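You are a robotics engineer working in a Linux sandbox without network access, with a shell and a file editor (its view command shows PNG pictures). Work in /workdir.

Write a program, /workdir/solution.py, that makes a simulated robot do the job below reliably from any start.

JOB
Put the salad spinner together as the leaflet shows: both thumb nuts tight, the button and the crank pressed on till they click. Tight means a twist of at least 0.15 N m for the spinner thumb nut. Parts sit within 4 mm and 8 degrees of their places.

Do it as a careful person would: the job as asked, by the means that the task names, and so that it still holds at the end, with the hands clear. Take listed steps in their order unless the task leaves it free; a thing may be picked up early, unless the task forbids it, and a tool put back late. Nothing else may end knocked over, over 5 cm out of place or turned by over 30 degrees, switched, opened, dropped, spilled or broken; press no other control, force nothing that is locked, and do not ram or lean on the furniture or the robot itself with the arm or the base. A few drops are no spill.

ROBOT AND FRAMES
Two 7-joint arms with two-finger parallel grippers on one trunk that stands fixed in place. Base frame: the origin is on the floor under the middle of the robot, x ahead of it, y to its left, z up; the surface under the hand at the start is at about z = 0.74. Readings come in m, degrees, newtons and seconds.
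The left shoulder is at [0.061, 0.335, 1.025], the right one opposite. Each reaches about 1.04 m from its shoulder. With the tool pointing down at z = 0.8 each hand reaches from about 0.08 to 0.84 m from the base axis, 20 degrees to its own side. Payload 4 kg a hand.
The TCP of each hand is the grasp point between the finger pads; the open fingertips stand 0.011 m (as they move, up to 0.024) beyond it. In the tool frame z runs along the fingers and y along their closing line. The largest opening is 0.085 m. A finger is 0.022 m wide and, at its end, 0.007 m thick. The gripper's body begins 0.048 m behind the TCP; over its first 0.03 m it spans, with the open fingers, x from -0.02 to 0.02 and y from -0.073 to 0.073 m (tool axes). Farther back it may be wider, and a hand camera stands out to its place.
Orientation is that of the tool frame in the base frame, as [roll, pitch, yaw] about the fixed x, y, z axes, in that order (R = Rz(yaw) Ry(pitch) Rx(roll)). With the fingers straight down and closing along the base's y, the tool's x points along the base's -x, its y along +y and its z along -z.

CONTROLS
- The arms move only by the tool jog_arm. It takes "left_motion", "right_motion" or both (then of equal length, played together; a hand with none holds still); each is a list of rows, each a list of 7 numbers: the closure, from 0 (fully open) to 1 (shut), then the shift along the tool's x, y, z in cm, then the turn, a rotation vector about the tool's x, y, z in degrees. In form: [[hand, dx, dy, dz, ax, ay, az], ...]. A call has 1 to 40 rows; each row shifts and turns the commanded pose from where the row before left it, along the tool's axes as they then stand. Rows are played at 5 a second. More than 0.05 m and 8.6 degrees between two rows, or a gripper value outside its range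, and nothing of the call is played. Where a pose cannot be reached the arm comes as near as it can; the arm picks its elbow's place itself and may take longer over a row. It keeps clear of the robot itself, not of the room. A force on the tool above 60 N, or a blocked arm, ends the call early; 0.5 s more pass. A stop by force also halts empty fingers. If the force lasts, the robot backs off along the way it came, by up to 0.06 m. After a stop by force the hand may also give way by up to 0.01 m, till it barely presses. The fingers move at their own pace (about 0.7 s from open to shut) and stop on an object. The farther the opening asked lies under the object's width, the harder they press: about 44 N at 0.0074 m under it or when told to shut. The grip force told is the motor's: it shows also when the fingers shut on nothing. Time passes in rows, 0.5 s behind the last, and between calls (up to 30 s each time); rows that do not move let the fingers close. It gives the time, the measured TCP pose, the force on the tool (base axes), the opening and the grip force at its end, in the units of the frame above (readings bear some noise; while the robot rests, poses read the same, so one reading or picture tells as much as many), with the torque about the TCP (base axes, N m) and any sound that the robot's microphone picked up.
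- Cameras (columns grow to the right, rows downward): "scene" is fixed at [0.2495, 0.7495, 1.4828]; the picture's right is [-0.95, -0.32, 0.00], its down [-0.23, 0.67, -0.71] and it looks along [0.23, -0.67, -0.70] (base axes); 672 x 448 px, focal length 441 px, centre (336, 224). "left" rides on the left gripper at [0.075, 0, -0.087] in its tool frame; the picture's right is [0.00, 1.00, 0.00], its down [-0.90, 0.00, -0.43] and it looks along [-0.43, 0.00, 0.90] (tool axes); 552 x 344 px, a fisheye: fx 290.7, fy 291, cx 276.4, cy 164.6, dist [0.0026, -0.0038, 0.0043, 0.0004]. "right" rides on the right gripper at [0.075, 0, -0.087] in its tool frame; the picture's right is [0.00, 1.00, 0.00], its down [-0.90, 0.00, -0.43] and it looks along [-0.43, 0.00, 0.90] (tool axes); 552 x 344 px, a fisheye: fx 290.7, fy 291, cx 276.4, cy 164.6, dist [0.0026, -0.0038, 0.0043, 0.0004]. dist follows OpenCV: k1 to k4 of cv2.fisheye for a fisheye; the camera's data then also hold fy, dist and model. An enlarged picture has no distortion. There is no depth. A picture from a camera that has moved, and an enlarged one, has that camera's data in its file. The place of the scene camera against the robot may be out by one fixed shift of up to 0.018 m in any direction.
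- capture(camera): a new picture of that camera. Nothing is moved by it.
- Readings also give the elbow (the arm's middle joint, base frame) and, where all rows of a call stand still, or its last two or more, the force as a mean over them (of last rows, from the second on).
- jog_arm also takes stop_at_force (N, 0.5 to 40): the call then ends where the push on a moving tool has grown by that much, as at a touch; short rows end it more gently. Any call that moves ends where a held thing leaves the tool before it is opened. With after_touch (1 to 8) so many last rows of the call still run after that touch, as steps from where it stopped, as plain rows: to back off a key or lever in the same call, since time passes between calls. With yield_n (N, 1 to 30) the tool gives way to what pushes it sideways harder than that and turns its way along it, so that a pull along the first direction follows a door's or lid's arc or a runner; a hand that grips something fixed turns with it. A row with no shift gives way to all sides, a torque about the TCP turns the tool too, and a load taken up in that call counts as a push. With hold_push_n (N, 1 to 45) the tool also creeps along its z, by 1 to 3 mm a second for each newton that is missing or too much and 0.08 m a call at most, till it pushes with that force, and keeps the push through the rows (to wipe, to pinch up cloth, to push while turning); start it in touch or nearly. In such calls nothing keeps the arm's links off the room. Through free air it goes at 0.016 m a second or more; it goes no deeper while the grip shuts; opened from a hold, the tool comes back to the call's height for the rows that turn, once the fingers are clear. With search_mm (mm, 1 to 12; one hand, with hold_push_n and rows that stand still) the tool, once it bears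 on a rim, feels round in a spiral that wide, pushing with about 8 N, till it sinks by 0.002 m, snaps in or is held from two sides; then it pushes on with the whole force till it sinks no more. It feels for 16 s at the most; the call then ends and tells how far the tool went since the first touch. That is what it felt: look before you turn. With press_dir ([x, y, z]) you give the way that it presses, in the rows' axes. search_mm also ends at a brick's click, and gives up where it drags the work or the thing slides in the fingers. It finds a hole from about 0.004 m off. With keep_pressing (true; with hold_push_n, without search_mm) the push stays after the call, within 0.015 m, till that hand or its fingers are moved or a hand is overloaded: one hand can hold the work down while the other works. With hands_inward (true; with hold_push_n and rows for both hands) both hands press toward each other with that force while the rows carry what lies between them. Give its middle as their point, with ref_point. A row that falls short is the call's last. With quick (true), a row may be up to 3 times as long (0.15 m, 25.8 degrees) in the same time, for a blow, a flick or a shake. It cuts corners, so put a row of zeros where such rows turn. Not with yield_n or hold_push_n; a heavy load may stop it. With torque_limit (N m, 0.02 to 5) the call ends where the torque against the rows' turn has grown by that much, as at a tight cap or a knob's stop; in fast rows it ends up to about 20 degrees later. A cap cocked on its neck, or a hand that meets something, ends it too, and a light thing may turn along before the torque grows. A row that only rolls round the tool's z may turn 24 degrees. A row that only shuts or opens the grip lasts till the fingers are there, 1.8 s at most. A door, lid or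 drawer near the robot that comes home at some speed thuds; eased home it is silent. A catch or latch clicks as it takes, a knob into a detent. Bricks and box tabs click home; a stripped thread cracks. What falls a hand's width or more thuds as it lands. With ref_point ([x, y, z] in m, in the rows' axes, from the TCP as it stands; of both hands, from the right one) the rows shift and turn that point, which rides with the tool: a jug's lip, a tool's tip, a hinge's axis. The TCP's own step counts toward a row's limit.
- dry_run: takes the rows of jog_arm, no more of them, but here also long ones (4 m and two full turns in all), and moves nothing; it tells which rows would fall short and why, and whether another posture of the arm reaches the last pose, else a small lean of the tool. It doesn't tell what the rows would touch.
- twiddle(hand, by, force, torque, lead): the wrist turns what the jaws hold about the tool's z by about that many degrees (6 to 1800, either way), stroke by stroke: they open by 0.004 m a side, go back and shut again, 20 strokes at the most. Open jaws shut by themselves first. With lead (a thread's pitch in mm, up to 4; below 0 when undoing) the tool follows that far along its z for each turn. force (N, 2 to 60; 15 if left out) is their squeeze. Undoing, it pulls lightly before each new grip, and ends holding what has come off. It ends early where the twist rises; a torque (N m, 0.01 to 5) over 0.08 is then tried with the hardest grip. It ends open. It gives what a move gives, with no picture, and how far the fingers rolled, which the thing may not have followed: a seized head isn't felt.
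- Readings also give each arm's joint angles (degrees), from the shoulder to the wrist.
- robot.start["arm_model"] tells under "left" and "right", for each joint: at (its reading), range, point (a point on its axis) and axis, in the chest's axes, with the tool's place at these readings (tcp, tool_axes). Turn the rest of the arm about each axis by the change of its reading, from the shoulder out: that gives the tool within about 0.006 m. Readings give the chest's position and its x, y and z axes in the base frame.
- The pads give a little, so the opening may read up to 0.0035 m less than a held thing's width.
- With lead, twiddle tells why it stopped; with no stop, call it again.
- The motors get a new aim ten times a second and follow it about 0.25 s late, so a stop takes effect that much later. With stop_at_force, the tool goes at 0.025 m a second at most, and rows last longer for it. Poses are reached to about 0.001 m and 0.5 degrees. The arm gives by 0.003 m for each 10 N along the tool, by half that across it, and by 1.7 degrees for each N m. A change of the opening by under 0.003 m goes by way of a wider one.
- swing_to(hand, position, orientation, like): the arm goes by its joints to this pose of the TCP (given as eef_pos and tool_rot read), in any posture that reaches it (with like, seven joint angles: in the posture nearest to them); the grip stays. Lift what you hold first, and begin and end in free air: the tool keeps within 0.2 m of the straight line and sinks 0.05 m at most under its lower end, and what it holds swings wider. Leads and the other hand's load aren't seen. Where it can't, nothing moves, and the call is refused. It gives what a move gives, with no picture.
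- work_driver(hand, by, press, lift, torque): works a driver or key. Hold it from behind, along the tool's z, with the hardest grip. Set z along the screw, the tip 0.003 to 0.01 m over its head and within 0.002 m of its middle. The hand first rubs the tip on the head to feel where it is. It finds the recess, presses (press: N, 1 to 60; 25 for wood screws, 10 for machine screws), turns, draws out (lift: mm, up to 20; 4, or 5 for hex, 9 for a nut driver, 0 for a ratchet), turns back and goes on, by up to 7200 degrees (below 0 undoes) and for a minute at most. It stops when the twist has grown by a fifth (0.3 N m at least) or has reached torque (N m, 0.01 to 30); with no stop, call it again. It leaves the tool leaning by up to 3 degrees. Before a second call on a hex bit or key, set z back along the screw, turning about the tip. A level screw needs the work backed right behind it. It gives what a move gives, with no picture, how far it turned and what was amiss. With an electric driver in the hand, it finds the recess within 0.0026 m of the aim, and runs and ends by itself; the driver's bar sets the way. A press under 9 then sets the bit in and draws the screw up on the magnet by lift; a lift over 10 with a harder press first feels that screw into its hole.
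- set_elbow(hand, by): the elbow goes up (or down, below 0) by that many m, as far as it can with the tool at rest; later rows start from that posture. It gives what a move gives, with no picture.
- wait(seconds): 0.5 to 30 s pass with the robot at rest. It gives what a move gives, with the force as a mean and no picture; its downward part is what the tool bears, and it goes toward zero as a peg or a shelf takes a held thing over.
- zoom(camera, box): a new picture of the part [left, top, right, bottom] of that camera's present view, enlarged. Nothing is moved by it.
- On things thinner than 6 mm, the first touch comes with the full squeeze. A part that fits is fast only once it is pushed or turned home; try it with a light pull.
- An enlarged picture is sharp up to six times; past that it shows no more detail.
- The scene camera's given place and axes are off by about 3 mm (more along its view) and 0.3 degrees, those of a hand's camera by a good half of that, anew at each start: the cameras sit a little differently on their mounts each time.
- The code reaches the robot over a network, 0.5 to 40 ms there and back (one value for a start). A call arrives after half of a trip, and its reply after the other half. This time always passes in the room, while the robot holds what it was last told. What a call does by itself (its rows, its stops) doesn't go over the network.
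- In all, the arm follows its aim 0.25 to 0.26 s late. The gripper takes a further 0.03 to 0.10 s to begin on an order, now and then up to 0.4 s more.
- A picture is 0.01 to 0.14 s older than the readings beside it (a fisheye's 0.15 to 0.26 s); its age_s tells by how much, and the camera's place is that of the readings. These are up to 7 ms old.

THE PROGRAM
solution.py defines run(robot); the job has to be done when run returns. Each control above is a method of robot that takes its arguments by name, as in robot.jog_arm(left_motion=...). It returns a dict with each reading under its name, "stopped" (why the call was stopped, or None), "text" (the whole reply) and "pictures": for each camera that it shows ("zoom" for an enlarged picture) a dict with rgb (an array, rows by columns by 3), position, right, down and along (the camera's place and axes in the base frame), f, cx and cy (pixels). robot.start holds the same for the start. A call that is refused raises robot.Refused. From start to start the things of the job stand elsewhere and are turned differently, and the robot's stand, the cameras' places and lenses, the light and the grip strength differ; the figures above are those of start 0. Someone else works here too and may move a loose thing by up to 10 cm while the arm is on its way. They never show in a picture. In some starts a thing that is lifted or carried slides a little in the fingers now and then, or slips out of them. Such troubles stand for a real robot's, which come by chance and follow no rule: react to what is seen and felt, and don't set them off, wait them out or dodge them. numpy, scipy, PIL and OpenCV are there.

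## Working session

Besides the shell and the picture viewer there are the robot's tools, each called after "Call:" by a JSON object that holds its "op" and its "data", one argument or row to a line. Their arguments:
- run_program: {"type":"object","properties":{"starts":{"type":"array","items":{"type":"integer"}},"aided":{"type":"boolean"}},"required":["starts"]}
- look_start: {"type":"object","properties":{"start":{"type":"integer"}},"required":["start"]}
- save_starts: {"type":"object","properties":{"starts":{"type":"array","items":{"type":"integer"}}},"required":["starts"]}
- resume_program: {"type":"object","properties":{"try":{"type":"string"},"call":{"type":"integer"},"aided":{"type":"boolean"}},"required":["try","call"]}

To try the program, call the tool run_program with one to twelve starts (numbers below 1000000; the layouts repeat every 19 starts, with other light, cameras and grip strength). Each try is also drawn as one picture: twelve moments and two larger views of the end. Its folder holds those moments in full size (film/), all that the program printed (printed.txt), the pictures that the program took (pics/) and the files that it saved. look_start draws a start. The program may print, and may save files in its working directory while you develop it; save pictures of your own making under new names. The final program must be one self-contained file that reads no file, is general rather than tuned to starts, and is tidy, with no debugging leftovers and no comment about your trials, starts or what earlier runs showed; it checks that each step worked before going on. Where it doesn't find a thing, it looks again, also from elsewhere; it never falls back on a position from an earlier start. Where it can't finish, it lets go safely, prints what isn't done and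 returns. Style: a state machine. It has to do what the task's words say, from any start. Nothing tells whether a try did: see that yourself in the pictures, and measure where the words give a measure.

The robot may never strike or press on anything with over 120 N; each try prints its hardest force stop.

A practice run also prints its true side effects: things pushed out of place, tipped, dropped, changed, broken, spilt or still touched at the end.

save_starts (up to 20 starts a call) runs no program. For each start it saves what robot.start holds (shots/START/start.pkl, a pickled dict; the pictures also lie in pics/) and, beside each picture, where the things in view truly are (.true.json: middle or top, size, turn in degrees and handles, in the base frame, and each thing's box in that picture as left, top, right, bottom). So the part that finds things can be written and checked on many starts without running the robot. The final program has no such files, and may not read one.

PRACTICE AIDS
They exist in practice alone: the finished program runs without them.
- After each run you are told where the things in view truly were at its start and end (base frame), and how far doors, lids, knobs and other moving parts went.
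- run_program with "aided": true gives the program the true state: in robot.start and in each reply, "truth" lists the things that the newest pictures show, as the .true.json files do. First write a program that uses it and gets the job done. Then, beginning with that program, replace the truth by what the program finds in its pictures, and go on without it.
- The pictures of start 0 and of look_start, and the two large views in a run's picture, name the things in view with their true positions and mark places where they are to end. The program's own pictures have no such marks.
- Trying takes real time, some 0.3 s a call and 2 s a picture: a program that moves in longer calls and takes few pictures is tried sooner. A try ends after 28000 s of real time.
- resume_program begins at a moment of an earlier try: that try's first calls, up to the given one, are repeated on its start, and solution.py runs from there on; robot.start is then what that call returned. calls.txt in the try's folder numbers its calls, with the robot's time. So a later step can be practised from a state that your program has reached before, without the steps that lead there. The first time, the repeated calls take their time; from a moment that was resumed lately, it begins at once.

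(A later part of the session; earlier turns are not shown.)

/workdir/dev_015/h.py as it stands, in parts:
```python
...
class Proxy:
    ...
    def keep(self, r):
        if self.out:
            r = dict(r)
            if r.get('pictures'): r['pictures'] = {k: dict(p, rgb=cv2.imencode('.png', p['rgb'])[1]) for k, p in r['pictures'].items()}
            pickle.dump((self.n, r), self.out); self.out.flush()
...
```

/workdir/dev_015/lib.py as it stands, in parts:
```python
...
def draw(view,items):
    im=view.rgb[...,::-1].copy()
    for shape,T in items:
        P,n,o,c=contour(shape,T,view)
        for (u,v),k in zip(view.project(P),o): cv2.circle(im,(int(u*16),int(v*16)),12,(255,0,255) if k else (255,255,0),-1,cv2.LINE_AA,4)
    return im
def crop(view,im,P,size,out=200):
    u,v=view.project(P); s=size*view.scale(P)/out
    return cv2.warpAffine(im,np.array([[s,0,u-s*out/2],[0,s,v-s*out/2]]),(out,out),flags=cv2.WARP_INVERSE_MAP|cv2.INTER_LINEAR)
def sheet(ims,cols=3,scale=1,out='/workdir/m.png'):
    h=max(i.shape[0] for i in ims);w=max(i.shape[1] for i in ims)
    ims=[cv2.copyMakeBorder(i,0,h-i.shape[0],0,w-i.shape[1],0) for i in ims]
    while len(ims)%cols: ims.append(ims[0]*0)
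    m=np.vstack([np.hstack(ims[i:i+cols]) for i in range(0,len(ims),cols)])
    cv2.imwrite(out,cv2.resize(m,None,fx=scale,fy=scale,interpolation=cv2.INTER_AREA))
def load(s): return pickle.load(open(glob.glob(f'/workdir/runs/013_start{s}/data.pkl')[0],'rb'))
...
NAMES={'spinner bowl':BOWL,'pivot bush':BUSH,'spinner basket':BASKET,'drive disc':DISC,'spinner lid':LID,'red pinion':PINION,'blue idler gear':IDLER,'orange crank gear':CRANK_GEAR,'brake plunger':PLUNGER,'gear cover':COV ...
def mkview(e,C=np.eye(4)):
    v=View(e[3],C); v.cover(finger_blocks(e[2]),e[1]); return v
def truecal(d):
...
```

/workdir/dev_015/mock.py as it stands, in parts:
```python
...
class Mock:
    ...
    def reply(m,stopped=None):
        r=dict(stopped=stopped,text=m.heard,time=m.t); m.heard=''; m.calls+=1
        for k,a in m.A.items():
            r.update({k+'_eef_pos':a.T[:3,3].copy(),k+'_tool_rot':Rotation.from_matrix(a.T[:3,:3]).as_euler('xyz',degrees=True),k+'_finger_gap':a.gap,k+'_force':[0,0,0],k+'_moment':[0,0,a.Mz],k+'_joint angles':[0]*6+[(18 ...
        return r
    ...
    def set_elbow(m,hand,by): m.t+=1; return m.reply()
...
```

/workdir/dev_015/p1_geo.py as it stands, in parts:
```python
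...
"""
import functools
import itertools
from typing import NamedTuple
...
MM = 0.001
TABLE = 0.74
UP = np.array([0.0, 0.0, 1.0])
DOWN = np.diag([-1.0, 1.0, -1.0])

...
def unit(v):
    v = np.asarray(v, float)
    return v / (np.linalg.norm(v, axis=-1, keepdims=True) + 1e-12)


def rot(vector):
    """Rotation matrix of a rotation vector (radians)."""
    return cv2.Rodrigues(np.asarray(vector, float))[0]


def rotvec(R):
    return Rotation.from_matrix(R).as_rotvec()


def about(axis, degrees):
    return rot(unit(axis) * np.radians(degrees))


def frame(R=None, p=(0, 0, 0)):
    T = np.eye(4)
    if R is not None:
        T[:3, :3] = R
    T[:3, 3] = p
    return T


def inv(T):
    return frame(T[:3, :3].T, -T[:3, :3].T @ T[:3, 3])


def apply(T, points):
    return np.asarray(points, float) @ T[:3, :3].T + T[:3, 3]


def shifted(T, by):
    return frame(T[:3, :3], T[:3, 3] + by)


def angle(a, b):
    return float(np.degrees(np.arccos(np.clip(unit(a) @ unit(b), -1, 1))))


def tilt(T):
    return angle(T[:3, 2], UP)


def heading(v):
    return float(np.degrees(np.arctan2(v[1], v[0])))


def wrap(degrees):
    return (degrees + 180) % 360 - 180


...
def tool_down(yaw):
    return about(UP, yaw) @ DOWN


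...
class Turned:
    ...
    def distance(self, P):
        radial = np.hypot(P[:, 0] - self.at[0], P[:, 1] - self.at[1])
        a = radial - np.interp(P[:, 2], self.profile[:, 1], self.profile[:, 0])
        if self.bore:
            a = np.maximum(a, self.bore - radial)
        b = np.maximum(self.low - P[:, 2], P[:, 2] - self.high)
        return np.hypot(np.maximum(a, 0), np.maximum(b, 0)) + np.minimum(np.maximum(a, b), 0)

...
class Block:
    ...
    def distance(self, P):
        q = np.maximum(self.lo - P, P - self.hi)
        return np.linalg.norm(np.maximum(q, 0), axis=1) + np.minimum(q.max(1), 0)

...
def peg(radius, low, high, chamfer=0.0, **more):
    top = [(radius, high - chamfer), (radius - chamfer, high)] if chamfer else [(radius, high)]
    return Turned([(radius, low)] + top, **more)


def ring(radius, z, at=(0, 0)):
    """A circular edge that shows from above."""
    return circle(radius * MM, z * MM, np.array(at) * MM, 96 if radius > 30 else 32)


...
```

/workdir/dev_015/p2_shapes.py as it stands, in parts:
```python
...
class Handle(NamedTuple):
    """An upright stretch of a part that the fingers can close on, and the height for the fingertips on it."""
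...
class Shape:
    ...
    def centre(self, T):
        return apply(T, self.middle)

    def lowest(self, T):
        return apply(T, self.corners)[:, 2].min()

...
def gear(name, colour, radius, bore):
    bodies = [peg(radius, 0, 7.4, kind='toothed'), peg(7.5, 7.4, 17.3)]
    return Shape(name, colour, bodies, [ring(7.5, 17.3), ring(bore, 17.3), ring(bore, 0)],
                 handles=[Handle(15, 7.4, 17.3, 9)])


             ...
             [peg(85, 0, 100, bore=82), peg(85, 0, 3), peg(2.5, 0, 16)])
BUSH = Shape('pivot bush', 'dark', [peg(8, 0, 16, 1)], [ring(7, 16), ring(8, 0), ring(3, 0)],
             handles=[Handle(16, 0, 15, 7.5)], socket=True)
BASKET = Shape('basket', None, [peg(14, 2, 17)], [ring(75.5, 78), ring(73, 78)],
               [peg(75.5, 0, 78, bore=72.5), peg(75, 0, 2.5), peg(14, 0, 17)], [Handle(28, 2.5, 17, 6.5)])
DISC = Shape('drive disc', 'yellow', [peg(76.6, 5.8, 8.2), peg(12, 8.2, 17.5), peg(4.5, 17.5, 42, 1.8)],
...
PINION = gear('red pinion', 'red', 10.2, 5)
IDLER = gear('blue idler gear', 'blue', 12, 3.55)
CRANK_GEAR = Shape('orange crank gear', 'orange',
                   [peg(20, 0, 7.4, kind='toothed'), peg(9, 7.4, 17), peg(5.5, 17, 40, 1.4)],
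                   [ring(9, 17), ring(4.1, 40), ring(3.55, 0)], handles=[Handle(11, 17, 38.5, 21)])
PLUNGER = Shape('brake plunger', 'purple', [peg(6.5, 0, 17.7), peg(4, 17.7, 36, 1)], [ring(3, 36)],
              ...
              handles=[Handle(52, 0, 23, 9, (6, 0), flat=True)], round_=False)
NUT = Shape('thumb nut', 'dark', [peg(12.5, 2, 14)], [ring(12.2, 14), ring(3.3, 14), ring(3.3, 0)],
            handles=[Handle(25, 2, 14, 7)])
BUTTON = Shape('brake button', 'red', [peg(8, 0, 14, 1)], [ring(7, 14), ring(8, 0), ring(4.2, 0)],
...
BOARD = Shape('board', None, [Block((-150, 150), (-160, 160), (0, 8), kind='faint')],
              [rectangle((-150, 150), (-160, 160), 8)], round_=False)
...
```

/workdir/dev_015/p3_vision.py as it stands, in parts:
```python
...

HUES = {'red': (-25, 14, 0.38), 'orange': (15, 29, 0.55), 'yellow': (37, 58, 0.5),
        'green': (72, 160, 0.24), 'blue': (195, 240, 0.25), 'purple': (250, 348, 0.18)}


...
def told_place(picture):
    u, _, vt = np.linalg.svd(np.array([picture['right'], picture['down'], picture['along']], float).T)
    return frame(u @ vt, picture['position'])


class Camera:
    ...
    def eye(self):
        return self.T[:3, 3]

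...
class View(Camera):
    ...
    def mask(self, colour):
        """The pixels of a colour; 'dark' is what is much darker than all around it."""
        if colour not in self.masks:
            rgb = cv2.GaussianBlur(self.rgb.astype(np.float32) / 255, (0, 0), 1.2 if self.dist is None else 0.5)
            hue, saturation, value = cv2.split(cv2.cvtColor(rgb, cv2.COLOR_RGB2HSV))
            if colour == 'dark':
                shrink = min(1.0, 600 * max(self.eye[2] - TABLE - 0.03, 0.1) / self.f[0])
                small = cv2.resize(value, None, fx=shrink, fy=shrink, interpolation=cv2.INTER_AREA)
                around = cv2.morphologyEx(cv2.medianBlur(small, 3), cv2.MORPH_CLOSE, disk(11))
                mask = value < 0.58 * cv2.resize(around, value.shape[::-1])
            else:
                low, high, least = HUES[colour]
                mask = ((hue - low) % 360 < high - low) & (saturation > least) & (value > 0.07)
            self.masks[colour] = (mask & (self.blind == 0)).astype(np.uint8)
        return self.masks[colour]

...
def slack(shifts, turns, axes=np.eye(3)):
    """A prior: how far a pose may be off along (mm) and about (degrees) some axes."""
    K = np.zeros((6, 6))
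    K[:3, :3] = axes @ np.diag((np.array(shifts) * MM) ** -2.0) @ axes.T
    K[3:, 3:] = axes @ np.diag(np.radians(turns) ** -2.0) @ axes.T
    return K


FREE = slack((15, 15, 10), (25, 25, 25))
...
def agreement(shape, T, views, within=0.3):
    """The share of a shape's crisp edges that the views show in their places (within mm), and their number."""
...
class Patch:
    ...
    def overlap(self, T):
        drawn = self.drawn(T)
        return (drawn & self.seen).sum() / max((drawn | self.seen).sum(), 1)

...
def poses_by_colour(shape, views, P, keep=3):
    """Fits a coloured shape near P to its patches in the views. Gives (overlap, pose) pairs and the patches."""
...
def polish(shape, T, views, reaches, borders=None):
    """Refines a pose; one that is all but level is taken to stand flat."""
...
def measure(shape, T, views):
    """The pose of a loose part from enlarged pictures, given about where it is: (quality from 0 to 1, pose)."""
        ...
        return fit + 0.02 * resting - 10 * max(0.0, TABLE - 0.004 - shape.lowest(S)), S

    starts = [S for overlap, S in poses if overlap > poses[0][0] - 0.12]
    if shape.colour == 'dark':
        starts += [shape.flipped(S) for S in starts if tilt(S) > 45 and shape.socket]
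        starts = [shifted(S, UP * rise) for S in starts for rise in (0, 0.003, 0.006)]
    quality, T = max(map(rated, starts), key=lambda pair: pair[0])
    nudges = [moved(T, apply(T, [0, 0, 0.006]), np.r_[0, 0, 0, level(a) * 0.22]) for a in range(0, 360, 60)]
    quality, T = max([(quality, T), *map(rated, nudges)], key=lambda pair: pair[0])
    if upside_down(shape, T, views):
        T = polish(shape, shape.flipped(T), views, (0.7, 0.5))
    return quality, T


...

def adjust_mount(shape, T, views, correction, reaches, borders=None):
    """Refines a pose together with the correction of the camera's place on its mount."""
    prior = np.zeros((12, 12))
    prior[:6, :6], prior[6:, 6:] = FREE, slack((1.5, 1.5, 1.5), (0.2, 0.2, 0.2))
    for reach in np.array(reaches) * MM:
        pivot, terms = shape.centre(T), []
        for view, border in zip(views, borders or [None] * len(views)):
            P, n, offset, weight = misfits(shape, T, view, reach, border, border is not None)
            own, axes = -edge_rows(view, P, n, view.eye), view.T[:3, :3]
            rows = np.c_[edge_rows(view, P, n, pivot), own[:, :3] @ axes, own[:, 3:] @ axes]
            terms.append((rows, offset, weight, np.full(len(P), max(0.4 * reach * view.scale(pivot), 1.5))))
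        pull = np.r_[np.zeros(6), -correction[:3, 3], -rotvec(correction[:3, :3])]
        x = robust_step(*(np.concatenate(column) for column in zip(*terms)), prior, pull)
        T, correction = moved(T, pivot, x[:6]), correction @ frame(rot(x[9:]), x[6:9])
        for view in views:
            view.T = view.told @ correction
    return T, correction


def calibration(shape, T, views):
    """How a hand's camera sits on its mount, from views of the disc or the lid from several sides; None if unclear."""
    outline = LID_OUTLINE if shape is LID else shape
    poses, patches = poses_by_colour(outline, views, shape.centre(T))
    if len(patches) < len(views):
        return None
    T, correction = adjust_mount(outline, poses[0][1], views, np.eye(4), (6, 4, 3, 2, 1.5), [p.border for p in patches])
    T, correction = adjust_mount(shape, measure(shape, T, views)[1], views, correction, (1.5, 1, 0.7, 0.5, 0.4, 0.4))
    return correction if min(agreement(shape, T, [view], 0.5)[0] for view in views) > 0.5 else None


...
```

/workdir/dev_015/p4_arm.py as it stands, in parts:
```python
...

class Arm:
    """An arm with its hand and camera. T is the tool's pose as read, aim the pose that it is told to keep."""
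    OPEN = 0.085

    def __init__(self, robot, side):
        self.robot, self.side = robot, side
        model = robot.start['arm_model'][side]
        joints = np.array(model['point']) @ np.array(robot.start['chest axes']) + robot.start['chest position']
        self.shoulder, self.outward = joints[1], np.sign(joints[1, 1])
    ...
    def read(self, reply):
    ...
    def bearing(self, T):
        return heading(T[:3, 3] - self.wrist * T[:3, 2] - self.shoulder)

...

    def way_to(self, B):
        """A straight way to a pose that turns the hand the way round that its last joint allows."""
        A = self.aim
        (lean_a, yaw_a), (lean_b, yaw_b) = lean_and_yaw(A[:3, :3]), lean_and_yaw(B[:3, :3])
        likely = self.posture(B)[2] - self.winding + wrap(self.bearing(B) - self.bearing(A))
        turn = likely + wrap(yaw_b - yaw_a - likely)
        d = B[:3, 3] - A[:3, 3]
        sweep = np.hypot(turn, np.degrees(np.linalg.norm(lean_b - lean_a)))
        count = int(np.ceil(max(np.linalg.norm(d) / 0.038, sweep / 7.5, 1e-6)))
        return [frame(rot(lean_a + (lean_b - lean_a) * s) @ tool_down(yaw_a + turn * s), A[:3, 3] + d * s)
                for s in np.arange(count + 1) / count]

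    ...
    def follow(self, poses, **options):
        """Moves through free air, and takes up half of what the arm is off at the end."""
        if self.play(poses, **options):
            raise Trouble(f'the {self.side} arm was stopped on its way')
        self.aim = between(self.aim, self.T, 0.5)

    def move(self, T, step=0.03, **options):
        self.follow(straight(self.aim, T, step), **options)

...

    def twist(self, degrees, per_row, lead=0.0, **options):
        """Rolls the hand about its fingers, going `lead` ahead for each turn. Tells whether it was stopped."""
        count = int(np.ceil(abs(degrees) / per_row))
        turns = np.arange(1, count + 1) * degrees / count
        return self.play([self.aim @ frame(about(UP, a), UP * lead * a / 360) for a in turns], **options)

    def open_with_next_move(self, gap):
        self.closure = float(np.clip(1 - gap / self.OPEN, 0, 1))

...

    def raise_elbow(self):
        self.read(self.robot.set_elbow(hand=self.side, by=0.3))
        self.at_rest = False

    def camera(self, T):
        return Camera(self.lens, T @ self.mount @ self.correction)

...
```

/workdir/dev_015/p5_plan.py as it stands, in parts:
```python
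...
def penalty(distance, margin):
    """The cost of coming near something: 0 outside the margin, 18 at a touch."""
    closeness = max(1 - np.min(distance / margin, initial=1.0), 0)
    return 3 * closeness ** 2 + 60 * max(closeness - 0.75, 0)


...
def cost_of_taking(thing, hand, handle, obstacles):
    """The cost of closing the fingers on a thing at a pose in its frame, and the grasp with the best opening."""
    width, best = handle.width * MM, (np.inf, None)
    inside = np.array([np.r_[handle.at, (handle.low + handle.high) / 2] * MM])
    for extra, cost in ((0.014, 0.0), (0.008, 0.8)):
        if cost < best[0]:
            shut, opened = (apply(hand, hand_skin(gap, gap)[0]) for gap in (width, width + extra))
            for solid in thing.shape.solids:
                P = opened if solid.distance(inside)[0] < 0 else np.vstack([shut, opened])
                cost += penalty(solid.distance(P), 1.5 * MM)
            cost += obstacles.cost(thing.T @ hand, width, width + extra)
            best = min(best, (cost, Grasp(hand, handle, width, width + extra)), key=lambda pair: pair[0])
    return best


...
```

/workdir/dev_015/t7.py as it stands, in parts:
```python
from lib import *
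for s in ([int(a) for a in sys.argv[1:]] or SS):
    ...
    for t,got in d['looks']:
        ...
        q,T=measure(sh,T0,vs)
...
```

```bash
cd /workdir/dev; (python3 t7.py > /tmp/t7_before.txt 2>&1 &) ; sleep 8; python3 - <<'E'
import re
def sub(f,a,b):
    s=open(f).read(); assert s.count(a)==1,(f,a,s.count(a)); open(f,'w').write(s.replace(a,b))
f='p2_shapes.py'
sub(f,"""[ring(7.5, 17.3), ring(bore, 17.3), ring(bore, 0)],
                 handles=[Handle(15, 7.4, 17.3, 9)])""","""[ring(7.5, 17.3), ring(bore, 17.3), ring(bore, 0), ring(radius - 1.1, 7.2)],
                 handles=[Handle(15, 7.4, 17.3, 9.5)])""")
sub(f,"[ring(7, 16), ring(8, 0), ring(3, 0)]","[ring(7, 16), ring(8, 15), ring(8, 0), ring(3, 0)]")
sub(f,"[peg(14, 2, 17)], [ring(75.5, 78), ring(73, 78)],","[peg(14, 2.5, 17.5)], [ring(75.5, 78), ring(73, 78), ring(14, 17.5), ring(62, 2.5)],")
sub(f,"peg(75, 0, 2.5), peg(14, 0, 17)], [Handle(28, 2.5, 17, 6.5)])","peg(75, 0, 2.5), peg(14, 0, 17.5)], [Handle(28, 2.5, 17.5, 6.5)])")
sub(f,"'blue', 12, 3.55)","'blue', 12, 3.65)")
sub(f,"""[peg(20, 0, 7.4, kind='toothed'), peg(9, 7.4, 17), peg(5.5, 17, 40, 1.4)],
                   [ring(9, 17), ring(4.1, 40), ring(3.55, 0)], handles=[Handle(11, 17, 38.5, 21)])""","""[peg(20, 0, 7, kind='toothed'), peg(9, 7, 18), peg(5.5, 18, 40, 1.6)],
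                   [ring(9, 18), ring(3.9, 40), ring(3.6, 0), ring(19, 6.9)], handles=[Handle(11, 18, 38.4, 21.5)])""")
sub(f,"""[peg(12.5, 2, 14)], [ring(12.2, 14), ring(3.3, 14), ring(3.3, 0)],
            handles=[Handle(25, 2, 14, 7)])""","""[peg(12.3, 3, 14)], [ring(12.2, 14), ring(3.5, 14), ring(3.5, 0)],
            handles=[Handle(25, 3, 14, 7)])""")
f='p3_vision.py'
sub(f,"""HUES = {'red': (-25, 14, 0.38), 'orange': (15, 29, 0.55), 'yellow': (37, 58, 0.5),
        'green': (72, 160, 0.24), 'blue': (195, 240, 0.25), 'purple': (250, 348, 0.18)}
""","""# Each colour's ranges: from hue, to hue, least saturation, least value. Glare shifts orange and yellow.
HUES = {'red': [(-25, 14, 0.38, 0.07)],
        'orange': [(15, 29, 0.55, 0.07), (15, 38, 0.52, 0.97)],
        'yellow': [(37, 66, 0.5, 0.07), (48, 66, 0.3, 0.97)],
        'green': [(72, 160, 0.24, 0.07)],
        'blue': [(195, 240, 0.25, 0.07)],
        'purple': [(250, 348, 0.18, 0.07)]}
""")
sub(f,"""                low, high, least = HUES[colour]
                mask = ((hue - low) % 360 < high - low) & (saturation > least) & (value > 0.07)
""","""                mask = np.any([((hue - low) % 360 < high - low) & (saturation > pure) & (value > bright)
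                               for low, high, pure, bright in HUES[colour]], 0)
""")
sub(f,'''def adjust_mount(shape, T, views, correction, reaches, borders=None):
    """Refines a pose together with the correction of the camera's place on its mount."""
    prior = np.zeros((12, 12))
    prior[:6, :6], prior[6:, 6:] = FREE, slack((1.5, 1.5, 1.5), (0.2, 0.2, 0.2))
''','''def adjust_mount(shape, T, views, correction, reaches, borders=None, floor=None):
    """Refines a pose together with the correction of the camera's place on its mount.

    floor: the height of what the thing stands on, where that is known.
    """
    prior = np.zeros((12, 12))
    prior[:6, :6] = FREE if floor is None else slack((15, 15, 0.02), (25, 25, 25))
    prior[6:, 6:] = slack((1.5, 1.5, 1.5), (0.2, 0.2, 0.2))
''')
sub(f,"""        pull = np.r_[np.zeros(6), -correction[:3, 3], -rotvec(correction[:3, :3])]
""","""        rise = 0 if floor is None else floor - T[2, 3]
        pull = np.r_[UP * rise, np.zeros(3), -correction[:3, 3], -rotvec(correction[:3, :3])]
""")
sub(f,"""    T, correction = adjust_mount(shape, measure(shape, T, views)[1], views, correction, (1.5, 1, 0.7, 0.5, 0.4, 0.4))
""","""    T, correction = adjust_mount(shape, measure(shape, T, views)[1], views, correction, (1.5, 1, 0.7, 0.5))
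    floor = min((TABLE, TABLE + BOARD.height), key=lambda z: abs(z - T[2, 3]))
    lies_flat = tilt(T) < 1 and abs(floor - T[2, 3]) < 0.0035
    T, correction = adjust_mount(shape, T, views, correction, (0.7, 0.5, 0.4, 0.4), floor=floor if lies_flat else None)
""")
f='p5_plan.py'
sub(f,"cost += penalty(solid.distance(P), 1.5 * MM)","cost += penalty(solid.distance(P), 2 * MM)")
E
python3 t7.py > /tmp/t7_after.txt 2>&1; paste -d'\n' /tmp/t7_before.txt /tmp/t7_after.txt | sed -E 's/ +/ /g; s/\[ /[/g; s/ \| / |/g'
```

```text
2 bush q0.73/0.47 e[0 0 1] t0/0 |nut q0.74/0.44 e[0 0 1] t0/0 |disc q0.94 e[0 0 0] t0/0 |nut q0.70/0.41 e[1 0 2] t0/0 |bowl q0.79 e[0 0 0] t0/0 |butt q0.84/0.59 e[0 0 1] t0/0 |bask q0.79 e[0 0 0] t0/0 |gear q0.83 e[0 0 1] t0/0 |pini q0.87/0.71 e[0 0 0] t0/0 |cran q0.84 e[0 0 0] t21/22 |cove q0.94 e[0 0 1] t0/0 |plun q0.82 e[0 0 0] t0/0 |gear q0.89 e[0 0 1] t0/0 |lid q0.73 e[0 -1 -1] t1/0 
2 bush q0.75/0.49 e[0 0 1] t0/0 |nut q0.77/0.43 e[0 0 0] t0/0 |disc q0.93 e[0 0 0] t0/0 |nut q0.72/0.41 e[1 0 2] t0/0 |bowl q0.78 e[0 0 0] t0/0 |butt q0.84/0.60 e[0 0 1] t0/0 |bask q0.70 e[0 0 0] t0/0 |gear q0.80 e[1 -1 4] t0/0 |pini q0.87/0.71 e[0 0 0] t0/0 |cran q0.84 e[0 0 0] t21/22 |cove q0.94 e[0 0 1] t0/0 |plun q0.82 e[0 0 0] t0/0 |gear q0.89 e[0 0 1] t0/0 |lid q0.73 e[0 -1 -1] t1/0 
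3 nut q0.72/0.44 e[0 0 0] t0/0 |bush q0.74/0.49 e[0 0 0] t89/90 |butt q0.82/0.59 e[0 0 0] t0/0 |disc q0.92 e[0 0 0] t0/0 |nut q0.76/0.43 e[0 0 1] t0/0 |bowl q0.88 e[0 0 0] t0/0 |bask q0.78 e[0 0 0] t0/0 |pini q0.92/0.63 e[0 0 0] t30/29 |gear q0.85 e[0 -1 1] t0/0 |plun q0.76 e[0 0 2] t0/0 |cove q0.88 e[0 0 1] t0/0 |lid q0.86 e[0 0 0] t0/0 |cran q0.83 e[0 0 0] t91/90 |gear q0.89 e[0 0 1] t0/0 
3 nut q0.74/0.44 e[0 0 0] t0/0 |bush q0.74/0.47 e[0 0 0] t89/90 |butt q0.82/0.59 e[0 0 0] t0/0 |disc q0.92 e[0 0 0] t0/0 |nut q0.74/0.41 e[0 0 1] t0/0 |bowl q0.88 e[0 0 0] t0/0 |bask q0.72 e[0 0 0] t0/0 |pini q0.92/0.63 e[0 0 0] t30/29 |gear q0.84 e[0 -1 1] t0/0 |plun q0.76 e[0 0 2] t0/0 |cove q0.88 e[0 0 1] t0/0 |lid q0.86 e[0 0 0] t0/0 |cran q0.83 e[0 0 0] t91/90 |gear q0.90 e[0 0 1] t0/0 
5 butt q0.79/0.56 e[0 0 -1] t0/0 |nut q0.71/0.42 e[0 -1 0] t0/0 |disc q0.94 e[0 0 0] t0/0 |bask q0.75 e[0 0 0] t0/0 |bowl q0.89 e[0 0 0] t0/0 |nut q0.72/0.43 e[0 0 1] t0/0 |bush q0.69/0.48 e[0 0 1] t0/0 |plun q0.79 e[-1 0 1] t0/0 |pini q0.87/0.67 e[0 1 1] t0/0 |cove q0.68 e[0 0 1] t7/7 |gear q0.83 e[0 0 3] t0/0 |gear q0.86 e[0 1 2] t0/0 |lid q0.69 e[0 0 2] t1/0 |cran q0.81 e[0 0 0] t92/90 
5 butt q0.79/0.56 e[0 0 -1] t0/0 |nut q0.71/0.41 e[0 -1 -1] t0/0 |disc q0.94 e[0 0 0] t0/0 |bask q0.70 e[0 0 0] t0/0 |bowl q0.89 e[0 0 0] t0/0 |nut q0.73/0.44 e[0 0 1] t0/0 |bush q0.71/0.48 e[0 0 1] t0/0 |plun q0.79 e[-1 0 1] t0/0 |pini q0.87/0.67 e[0 1 1] t0/0 |cove q0.68 e[0 0 1] t7/7 |gear q0.83 e[0 0 2] t0/0 |gear q0.85 e[0 1 2] t0/0 |lid q0.69 e[0 0 2] t1/0 |cran q0.81 e[0 0 0] t92/90 
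6 nut q0.72 e[0 0 0] t0/0 |disc q0.94 e[0 0 0] t0/0 |bask q0.79 e[0 0 0] t5/5 |bowl q0.87 e[0 0 0] t0/0 |butt q0.79/0.57 e[0 0 -1] t0/0 |bush q0.73/0.62 e[0 1 -2] t89/90 |nut q0.67/0.40 e[0 0 -1] t45/45 |gear q0.74 e[0 0 1] t11/13 |pini q0.77/0.68 e[-1 1 2] t0/0 |plun q0.71 e[0 0 3] t0/0 |cove q0.46 e[0 1 3] t0/0 |gear q0.79 e[-1 1 1] t34/33 |cran q0.78 e[0 0 1] t21/22 |lid q0.64 e[0 0 2] t2/0 
6 nut q0.71 e[0 0 0] t0/0 |disc q0.94 e[0 0 0] t0/0 |bask q0.72 e[0 0 0] t5/5 |bowl q0.87 e[0 0 0] t0/0 |butt q0.79/0.57 e[0 0 -1] t0/0 |bush q0.73/0.51 e[0 1 -2] t89/90 |nut q0.70/0.37 e[0 0 0] t46/45 |gear q0.76 e[-1 0 3] t13/13 |pini q0.77/0.68 e[-1 1 2] t0/0 |plun q0.71 e[0 0 3] t0/0 |cove q0.46 e[0 1 3] t0/0 |gear q0.78 e[-1 1 1] t34/33 |cran q0.78 e[0 0 1] t21/22 |lid q0.64 e[0 0 2] t2/0 
7 nut q0.73/0.44 e[1 0 1] t0/0 |butt q0.77/0.56 e[1 0 1] t0/0 |bush q0.73/0.40 e[0 0 1] t0/0 |disc q0.97 e[0 0 0] t0/0 |bowl q0.86 e[0 0 0] t0/0 |nut q0.75/0.42 e[0 0 0] t0/0 |bask q0.74 e[0 0 0] t0/0 |plun q0.85 e[0 0 1] t89/90 |cove q0.90 e[0 0 1] t0/0 |gear q0.88 e[0 0 1] t0/0 |gear q0.83 e[0 0 2] t0/0 |lid q0.83 e[0 0 0] t0/0 |cran q0.78 e[0 0 1] t21/22 |pini q0.82/0.71 e[0 -1 1] t0/0 
7 nut q0.72/0.41 e[1 0 1] t0/0 |butt q0.77/0.56 e[1 0 1] t0/0 |bush q0.76/0.42 e[0 0 1] t0/0 |disc q0.97 e[0 0 0] t0/0 |bowl q0.86 e[0 0 0] t0/0 |nut q0.72/0.41 e[0 0 0] t0/0 |bask q0.67 e[0 0 0] t0/0 |plun q0.85 e[0 0 1] t89/90 |cove q0.90 e[0 0 1] t0/0 |gear q0.88 e[0 0 1] t0/0 |gear q0.84 e[0 0 1] t0/0 |lid q0.83 e[0 0 0] t0/0 |cran q0.78 e[0 0 1] t21/22 |pini q0.82/0.71 e[0 -1 1] t0/0 
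11 butt q0.78/0.57 e[1 0 0] t0/0 |nut q0.73/0.42 e[0 0 0] t0/0 |disc q0.96 e[0 0 0] t0/0 |bowl q0.74 e[0 0 0] t0/0 |nut q0.74 e[0 0 0] t0/0 |bush q0.70/0.47 e[0 0 0] t0/0 |bask q0.76 e[0 0 0] t0/0 |gear q0.78 e[0 0 1] t19/20 |pini q0.76/0.70 e[-1 0 2] t0/0 |cove q0.85 e[-1 0 1] t0/0 |cran q0.80 e[0 0 0] t89/89 |plun q0.81 e[0 0 2] t0/0 |lid q0.66 e[0 0 0] t0/0 |gear q0.79 e[0 0 1] t0/0 
11 butt q0.78/0.57 e[1 0 0] t0/0 |nut q0.71/0.39 e[0 0 0] t0/0 |disc q0.95 e[0 0 0] t0/0 |bowl q0.73 e[0 0 0] t0/0 |nut q0.72 e[0 0 0] t0/0 |bush q0.71/0.47 e[0 0 0] t0/0 |bask q0.70 e[0 0 0] t0/0 |gear q0.81 e[0 0 1] t19/20 |pini q0.76/0.70 e[-1 0 2] t0/0 |cove q0.85 e[-1 0 1] t0/0 |cran q0.80 e[0 0 0] t89/89 |plun q0.81 e[0 0 2] t0/0 |lid q0.66 e[0 0 0] t0/0 |gear q0.79 e[0 0 1] t0/0 
13 nut q0.71/0.45 e[0 0 0] t0/0 |butt q0.80/0.57 e[0 0 0] t0/0 |disc q0.95 e[0 0 1] t0/0 |bowl q0.86 e[0 0 0] t0/0 |bask q0.79 e[0 0 0] t0/0 |nut q0.72/0.42 e[0 0 1] t0/0 |bush q0.73/0.46 e[0 0 1] t0/0 |gear q0.88 e[2 0 5] t0/0 |plun q0.83 e[2 -2 6] t90/90 |cove q0.55 e[0 1 -1] t5/0 |pini q0.81/0.67 e[3 0 7] t0/0 |cran q0.76 e[2 -2 3] t90/90 |lid q0.80 e[1 0 6] t0/0 |gear q0.70 e[1 1 4] t9/0 
13 nut q0.72/0.42 e[0 0 1] t0/0 |butt q0.80/0.57 e[0 0 0] t0/0 |disc q0.95 e[0 0 1] t0/0 |bowl q0.86 e[0 0 0] t0/0 |bask q0.74 e[0 0 0] t0/0 |nut q0.70/0.42 e[0 0 1] t0/0 |bush q0.77/0.45 e[0 0 0] t0/0 |gear q0.88 e[2 0 5] t0/0 |plun q0.83 e[2 -2 6] t90/90 |cove q0.55 e[0 1 -1] t5/0 |pini q0.81/0.67 e[3 0 7] t0/0 |cran q0.76 e[2 -2 3] t90/90 |lid q0.80 e[1 0 6] t0/0 |gear q0.73 e[4 -1 4] t0/0 
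16 butt q0.70/0.53 e[0 0 0] t0/0 |disc q0.93 e[0 0 0] t0/0 |bask q0.78 e[0 1 -1] t6/5 |bowl q0.87 e[0 0 0] t0/0 |nut q0.75/0.43 e[0 0 -1] t0/0 |nut q0.75/0.46 e[0 0 -1] t0/0 |bush q0.69/0.46 e[0 1 -1] t89/90 |gear q0.91 e[0 -1 0] t33/33 |gear q0.84 e[0 0 2] t0/0 |plun q0.72 e[-1 0 1] t0/0 |pini q0.90/0.61 e[0 0 1] t32/31 |cran q0.76 e[0 0 0] t91/90 |cove q0.90 e[0 0 1] t0/0 |lid q0.86 e[0 0 0] t0/0 
16 butt q0.70/0.53 e[0 0 0] t0/0 |disc q0.93 e[0 0 0] t0/0 |bask q0.72 e[0 1 -1] t6/5 |bowl q0.87 e[0 0 0] t0/0 |nut q0.72/0.40 e[0 0 -1] t0/0 |nut q0.75/0.46 e[0 0 -1] t0/0 |bush q0.68/0.48 e[0 1 -1] t89/90 |gear q0.90 e[0 -1 0] t33/33 |gear q0.87 e[0 0 1] t0/0 |plun q0.72 e[-1 0 1] t0/0 |pini q0.90/0.61 e[0 0 1] t32/31 |cran q0.76 e[0 0 0] t91/90 |cove q0.90 e[0 0 1] t0/0 |lid q0.86 e[0 0 0] t0/0 
```

```bash
cd /workdir/dev; cat > /tmp/s3.py <<'E'
from lib import *
ims=[]
for s,name in ((2,'orange crank gear'),(6,'orange crank gear'),(13,'orange crank gear'),(6,'gear cover')):
    d=load(s); CC=truecal(d); print(s,{k:(C[:3,3]*1e3,np.degrees(rotvec(C[:3,:3]))*10) for k,C in CC.items()})
    for t,got in d['looks']:
        if t['name']!=name: continue
        sh=NAMES[t['name']]; P=np.array(t['centre']); vs=[mkview(e,CC[e[0]]) for e in got]
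        T0=frame(None,P-sh.middle) if sh.colour else frame(about(UP,t['yaw']),P-about(UP,t['yaw'])@sh.middle)
        q,T=measure(sh,T0,vs); print(q,tilt(T),(sh.centre(T)-P)*1e3,t['tilt'])
        if sh.colour:
            ps,pa=poses_by_colour(sh,vs,P,7)
            S=polish(sh,T0,vs,(2,1.3,.8,.5),[p.border for p in pa]); print('  from truth',[round(p.overlap(S),2) for p in pa],agreement(sh,S,vs),(sh.centre(S)-P)*1e3,'| best',[round(p.overlap(T),2) for p in pa],agreement(sh,T,vs))
            print('  ',[(round(o,2),round(tilt(S)),(sh.centre(S)-P)*1e3) for o,S in ps])
        ims+=[crop(v,draw(v,[(sh,T)]),P,sh.size*1.1,300) for v in vs]
sheet(ims,4,1)
E
./py /tmp/s3.py
```

```text
2 {'left': (array([ 1.9, -1. , -1. ]), array([-0.3, -0.9,  0.2])), 'right': (array([-0.9, -0.3, -1.3]), array([ 0.7, -0.6, -1.1]))}
0.7885013629943836 0.00011997874212560986 [ 1.1 -0.9  4.1] 0
  from truth [np.float64(0.96), np.float64(0.94)] (np.float64(0.6355332560457815), 259) [0.1 0.2 0.6] | best [np.float64(0.94), np.float64(0.93)] (np.float64(0.518904636807241), 268)
   [(np.float64(0.95), 173, array([  1.3,  -2.7, -28.4])), (np.float64(0.95), 13, array([-1. , -3.8,  3.5])), (np.float64(0.94), 165, array([ -2.7,  -2.6, -28.7])), (np.float64(0.94), 0, array([ 1.1, -0.6,  4. ])), (np.float64(0.94), 32, array([9.8, 0.5, 0.9])), (np.float64(0.94), 161, array([ -4. ,   1.3, -28.9])), (np.float64(0.94), 168, array([  1.8,   2.5, -28.6])), (np.float64(0.94), 21, array([ 6.7, -2.2,  2.5]))]
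6 {'left': (array([-1.9, -0.9,  0. ]), array([-1. , -2.1,  0.9])), 'right': (array([2.1, 0.7, 3.2]), array([-0.5, -3.7, -4.5]))}
0.7519572107885072 13.362290447759976 [-0.9  0.3  2.7] 13
  from truth [np.float64(0.85), np.float64(0.91)] (np.float64(0.3206105099319552), 333) [2.2 0.8 2.5] | best [np.float64(0.88), np.float64(0.94)] (np.float64(0.5124592948189676), 322)
   [(np.float64(0.91), 12, array([-0.2, -0. ,  3.3])), (np.float64(0.89), 167, array([ -0.8,  -0.1, -30.1])), (np.float64(0.89), 165, array([ -1.4,  -0. , -30.8])), (np.float64(0.89), 0, array([3.1, 0.9, 2.9])), (np.float64(0.89), 25, array([9.6, 0.4, 0.2])), (np.float64(0.89), 158, array([  3.5,  -4.4, -24.9])), (np.float64(0.88), 162, array([  6.6,   4. , -26.7])), (np.float64(0.88), 149, array([ -1.6,  -4.4, -23.4]))]
13 {'left': (array([-0.6,  1.1, -1.7]), array([ 1.6, -0.1, -1.4])), 'right': (array([-0.4,  0.3,  1.7]), array([-0.4,  1.1, -3.3]))}
0.7298135363488468 0.0003079141490836495 [ 3.6 -0.9  4.1] 0
  from truth [np.float64(0.81), np.float64(0.97)] (np.float64(0.5179085132540396), 304) [0.8 0.6 4.3] | best [np.float64(0.96), np.float64(0.83)] (np.float64(0.4309705638262832), 305)
   [(np.float64(0.91), 151, array([  8.5,  -1.8, -24. ])), (np.float64(0.91), 3, array([ 2.9, -0.7,  3.7])), (np.float64(0.9), 0, array([ 2.4, -0.5,  3.6])), (np.float64(0.9), 156, array([ -2.9,  -2.3, -24.7])), (np.float64(0.9), 35, array([-3.7,  6.5,  0.5])), (np.float64(0.89), 149, array([  8.6,  -6.6, -27. ])), (np.float64(0.89), 18, array([3.6, 4.5, 3.1])), (np.float64(0.89), 157, array([  6.7,   1. , -23.5]))]
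6 {'left': (array([-1.9, -0.9,  0. ]), array([-1. , -2.1,  0.9])), 'right': (array([2.1, 0.7, 3.2]), array([-0.5, -3.7, -4.5]))}
0.4625042921828697 0.00043144638359532834 [-0.1  0.7  2.7] 0
```

View /workdir/m.png

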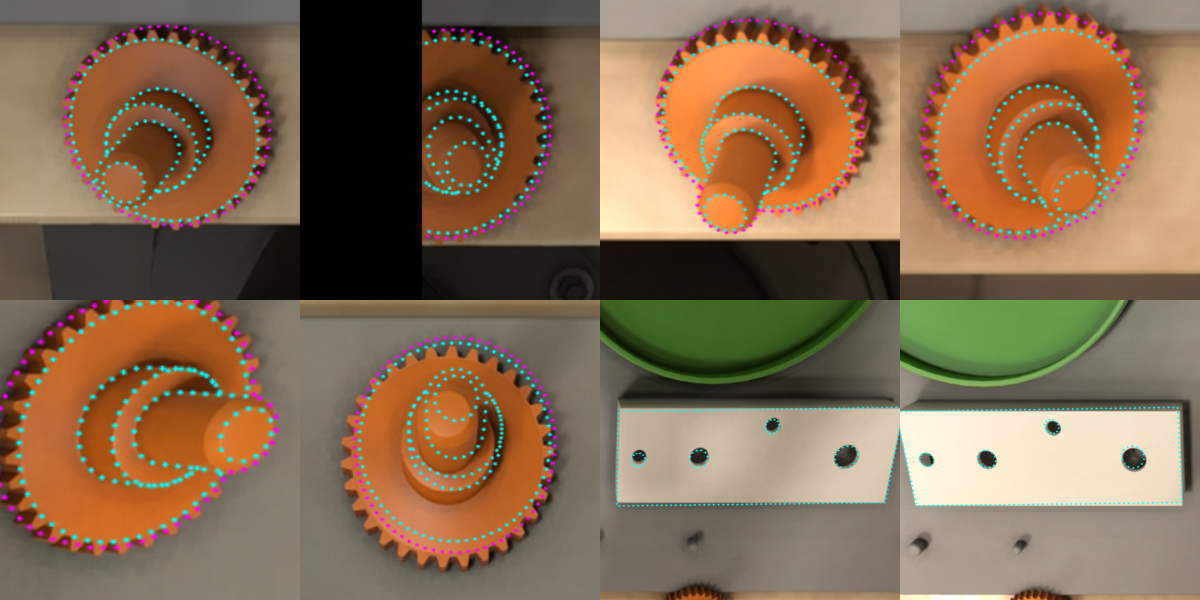

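```bash
cd /workdir/dev; cat > ed.py <<'E'
def sub(f,a,b):
    f='/workdir/dev/'+f
    s=open(f).read(); assert s.count(a)==1,(f,a,s.count(a)); open(f,'w').write(s.replace(a,b))
def between(f,a,b,new):
    f='/workdir/dev/'+f
    s=open(f).read(); assert s.count(a)==1,(f,a,s.count(a)); i=s.index(a); j=s.index(b,i+len(a)) if b else len(s); open(f,'w').write(s[:i]+new+s[j:])
E
python3 - <<'E'
from ed import *
sub('p1_geo.py',"TABLE = 0.74\n","TABLE = 0.74\nFLOORS = (TABLE, TABLE + 0.008)\n")
f='p3_vision.py'
sub(f,"floor = min((TABLE, TABLE + BOARD.height), key=","floor = min(FLOORS, key=")
sub(f,"""    quality, T = max([(quality, T), *map(rated, nudges)], key=lambda pair: pair[0])
""","""    sight = sum(unit(view.eye - shape.centre(T)) for view in views)
    nudges += [shifted(T, sight / sight[2] * (z - shape.lowest(T))) for z in FLOORS]
    quality, T = max([(quality, T), *map(rated, nudges)], key=lambda pair: pair[0])
""")
f='p4_arm.py'
between(f,'class Arm:','    def way_to(self, B):','''class Posture(NamedTuple):
    """How an arm holds its tool somewhere, with the elbow at its highest.

    wrist, elbow: their places from the shoulder. The rest are the joints' angles from the shoulder out, save
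    that the third is 0, and that the last one is given as a winding from 0 to 360.
    """
    wrist: np.ndarray
    elbow: np.ndarray
    bearing: float
    pitch: float
    fold: float
    roll: float
    bend: float
    winding: float


class Arm:
    """An arm with its hand and camera. T is the tool's pose as read, aim the pose that it is told to keep."""
    OPEN = 0.085

    def __init__(self, robot, side):
        self.robot, self.side = robot, side
        model = robot.start['arm_model'][side]
        points, axes = np.array(model['point']), np.array(model['axis'])
        self.shoulder = points[1] @ np.array(robot.start['chest axes']) + robot.start['chest position']
        self.outward = np.sign(self.shoulder[1])
        self.upper, self.fore = np.linalg.norm(points[3] - points[1]), np.linalg.norm(points[5] - points[3])
        self.wrist = np.linalg.norm(model['tcp'] - points[5])
        self.senses = np.sign([axes[0, 2], 1, 1, 1, axes[4] @ (points[5] - points[3]), 1, axes[6] @ model['tool_axes'][2]])
        self.snaps = 0
        self.read(robot.start)
        self.aim, self.closure, self.at_rest = self.T, 0.0, True
        self.lens = robot.start['pictures'][side]
        self.mount, self.correction = inv(self.T) @ told_place(self.lens), np.eye(4)

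    def read(self, reply):
        key = self.side + '_'
        R = Rotation.from_euler('xyz', reply[key + 'tool_rot'], degrees=True).as_matrix()
        self.T, self.gap = frame(R, reply[key + 'eef_pos']), reply[key + 'finger_gap']
        self.joints, self.elbow = self.senses * reply[key + 'joint angles'], reply[key + 'elbow'] - self.shoulder
        self.torque = reply[key + 'moment'][2]
        self.snaps += 'snap' in reply['text']
        return reply

    def posture(self, T):
        z = T[:3, 2]
        wrist = T[:3, 3] - self.wrist * z - self.shoulder
        d, hinge = np.linalg.norm(wrist), unit(np.cross(UP, wrist))
        along = (self.upper ** 2 - self.fore ** 2 + d * d) / (2 * d)
        elbow = (along * wrist + np.sqrt(max(self.upper ** 2 - along ** 2, 0)) * np.cross(wrist, hinge)) / d
        fore = unit(wrist - elbow)
        knuckle = unit(np.cross(fore, z))
        return Posture(wrist, elbow, heading(wrist), turn_between(UP, elbow, hinge), angle(elbow, fore),
                       turn_between(hinge, knuckle, fore), angle(fore, z), turn_between(T[:3, 1], knuckle, z) % 360)

    def elbow_room(self, posture):
        """How far the elbow may stand out to the side of the shoulder, where a wall may be."""
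        return max(0.09, posture.wrist[1] * self.outward)

    def effort(self, T):
        """The cost of a pose: next to nothing for an easy one, about 15 at the limit of a joint."""
        p = self.posture(T)
        d, unwound = np.linalg.norm(p.wrist), (180 - p.winding) * self.outward
        strain = max(0, (0.31 - d) / 0.052, (d - self.upper - self.fore + 0.09) / 0.075, (p.bend - 90) / 22,
                     (35 - p.bend) / 22, (unwound - 80) / 55, (-unwound - 95) / 60, (abs(p.roll) - 80) / 40,
                     (p.elbow[1] * self.outward - self.elbow_room(p) + 0.03) / 0.04)
        return 5 * strain ** 2 + 10 * strain ** 6 + 0.003 * abs(p.winding - 180)

''')
sub(f,"""        likely = self.posture(B)[2] - self.winding + wrap(self.bearing(B) - self.bearing(A))
""","""        start, end = self.posture(A), self.posture(B)
        likely = end.winding - (180 - self.joints[6]) + wrap(end.bearing - start.bearing)
""")
sub(f,'''    def move(self, T, step=0.03, **options):
''','''    def cross(self, poses):
        """Makes a long move through free air, in stretches, since the elbow tends to wander on it."""
        for stretch in np.array_split(poses, len(poses) // 7 + 1) if poses else []:
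            self.follow(stretch)
            self.mend_posture()

    def mend_posture(self):
        """Brings the elbow back up where it has strayed; high above the table, unwinds the shoulder as well."""
        p = self.posture(self.aim)
        easy = np.array([p.bearing, p.pitch, 0, p.fold, p.roll, p.bend, 180 - p.winding])
        stray = self.elbow - p.elbow
        if self.aim[2, 3] > 1.0 and np.abs(self.joints - easy)[:3].max() > 40 and abs(easy[6]) < 165:
            orientation = Rotation.from_matrix(self.aim[:3, :3]).as_euler('xyz', degrees=True)
            with contextlib.suppress(self.robot.Refused):
                self.read(self.robot.swing_to(hand=self.side, position=self.aim[:3, 3].tolist(),
                                              orientation=orientation.tolist(), like=(self.senses * easy).tolist()))
        elif np.linalg.norm(stray) > 0.11 or (self.elbow[1] * self.outward > self.elbow_room(p) - 0.02
                                              and stray[1] * self.outward > 0.03):
            # Raised all the way, an elbow that is right above the shoulder would wind the first joint up.
            rise = 0.3 if p.pitch > 10 else max(-0.7 * stray[2], 0.002)
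            with contextlib.suppress(self.robot.Refused):
                self.read(self.robot.set_elbow(hand=self.side, by=float(rise)))

    def move(self, T, step=0.03, **options):
''')
between(f,'    def twist(self, degrees','    def open_with_next_move','''    def rolls(self, degrees, per_row, lead=0.0):
        """Poses that roll the hand about its fingers, going `lead` ahead for each turn."""
        count = int(np.ceil(abs(degrees) / per_row))
        return [self.aim @ frame(about(UP, a), UP * lead * a / 360) for a in np.linspace(0, degrees, count + 1)[1:]]

''')
between(f,'    def raise_elbow(self):','    def camera(self, T):','')
sub('p1_geo.py','import functools\n','import contextlib\nimport functools\n')
sub('p1_geo.py','def tilt(T):','''def turn_between(a, b, axis):
    """The angle from a to b about an axis that is square to both."""
    return float(np.degrees(np.arctan2(np.cross(a, b) @ axis, a @ b)))


def tilt(T):''')
E
cat > /tmp/s4.py <<'E'
from lib import *
for s in (0,5):
  class R: start=pickle.load(open(f'/workdir/shots/{s}/start.pkl','rb'))
  for side in ('left','right'):
    a=Arm(R,side); p=a.posture(a.T); print(side,a.senses,a.joints,np.array([p.bearing, p.pitch, 0, p.fold, p.roll, p.bend, 180 - p.winding]),a.elbow*100,p.elbow*100)
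    m=R.start['arm_model'][side]; C=frame(np.array(R.start['chest axes']).T,R.start['chest position']); P=apply(C,m['point']); A=unit(np.array(m['axis'])@C[:3,:3].T); T0=C@frame(np.array(m['tool_axes']).T,m['tcp'])
    rng=np.random.default_rng(0); E=[]
    for _ in range(200):
        T=frame(rot(rng.normal(0,.35,3))@tool_down(rng.uniform(100,260)),[rng.uniform(.25,.6),rng.uniform(0,.5)*a.outward,rng.uniform(.8,1.05)])
        if a.effort(T)>10: continue
        p=a.posture(T); q=np.radians(a.senses*np.array([p.bearing, p.pitch, 0, p.fold, p.roll, p.bend, 180 - p.winding])-m['at']); G=np.eye(4)
        for pp,ax,d in zip(P,A,q): Rr=rot(ax*d); G=G@frame(Rr,pp-Rr@pp)
        D=inv(T)@G@T0; E.append((np.linalg.norm(D[:3,3])*1e3,np.degrees(np.linalg.norm(rotvec(D[:3,:3])))))
    print(len(E),np.max(E,0))
E
./py /tmp/s4.py
```

```text
left [-1.  1.  1.  1.  1.  1.  1.] [-13.3  21.2 -25.   79.1   8.9  81.6 141.9] [-30.9  19.4   0.   79.4   0.   81.1 149.1] [14.6 -3.6 39.2] [12.  -7.2 39.7]
164 [6.6 0. ]
right [ 1.  1.  1.  1. -1.  1. -1.] [ -25.8   32.6  -67.3   80.3  -29.9   86.4 -140.1] [  13.7   19.2    0.    81.    -0.    79.7 -166.3] [19.7 -9.9 36.1] [13.4  3.3 39.7]
171 [6.9 0. ]
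left [-1.  1.  1.  1.  1.  1.  1.] [ -6.8  20.4 -30.2  85.1  10.4  77.3 142.3] [-28.7  17.9   0.   85.5  -0.   76.6 151.3] [14.1 -1.5 39.7] [11.4 -6.2 40. ]
164 [6.8 0. ]
right [ 1.  1.  1.  1. -1.  1. -1.] [ -51.6   37.5  -92.    92.7  -37.5   89.1 -138.4] [   1.8   10.6    0.    93.5    0.    75.8 -178.2] [ 14.9 -20.1  33.6] [ 7.8  0.2 41.4]
171 [6.8 0. ]
```

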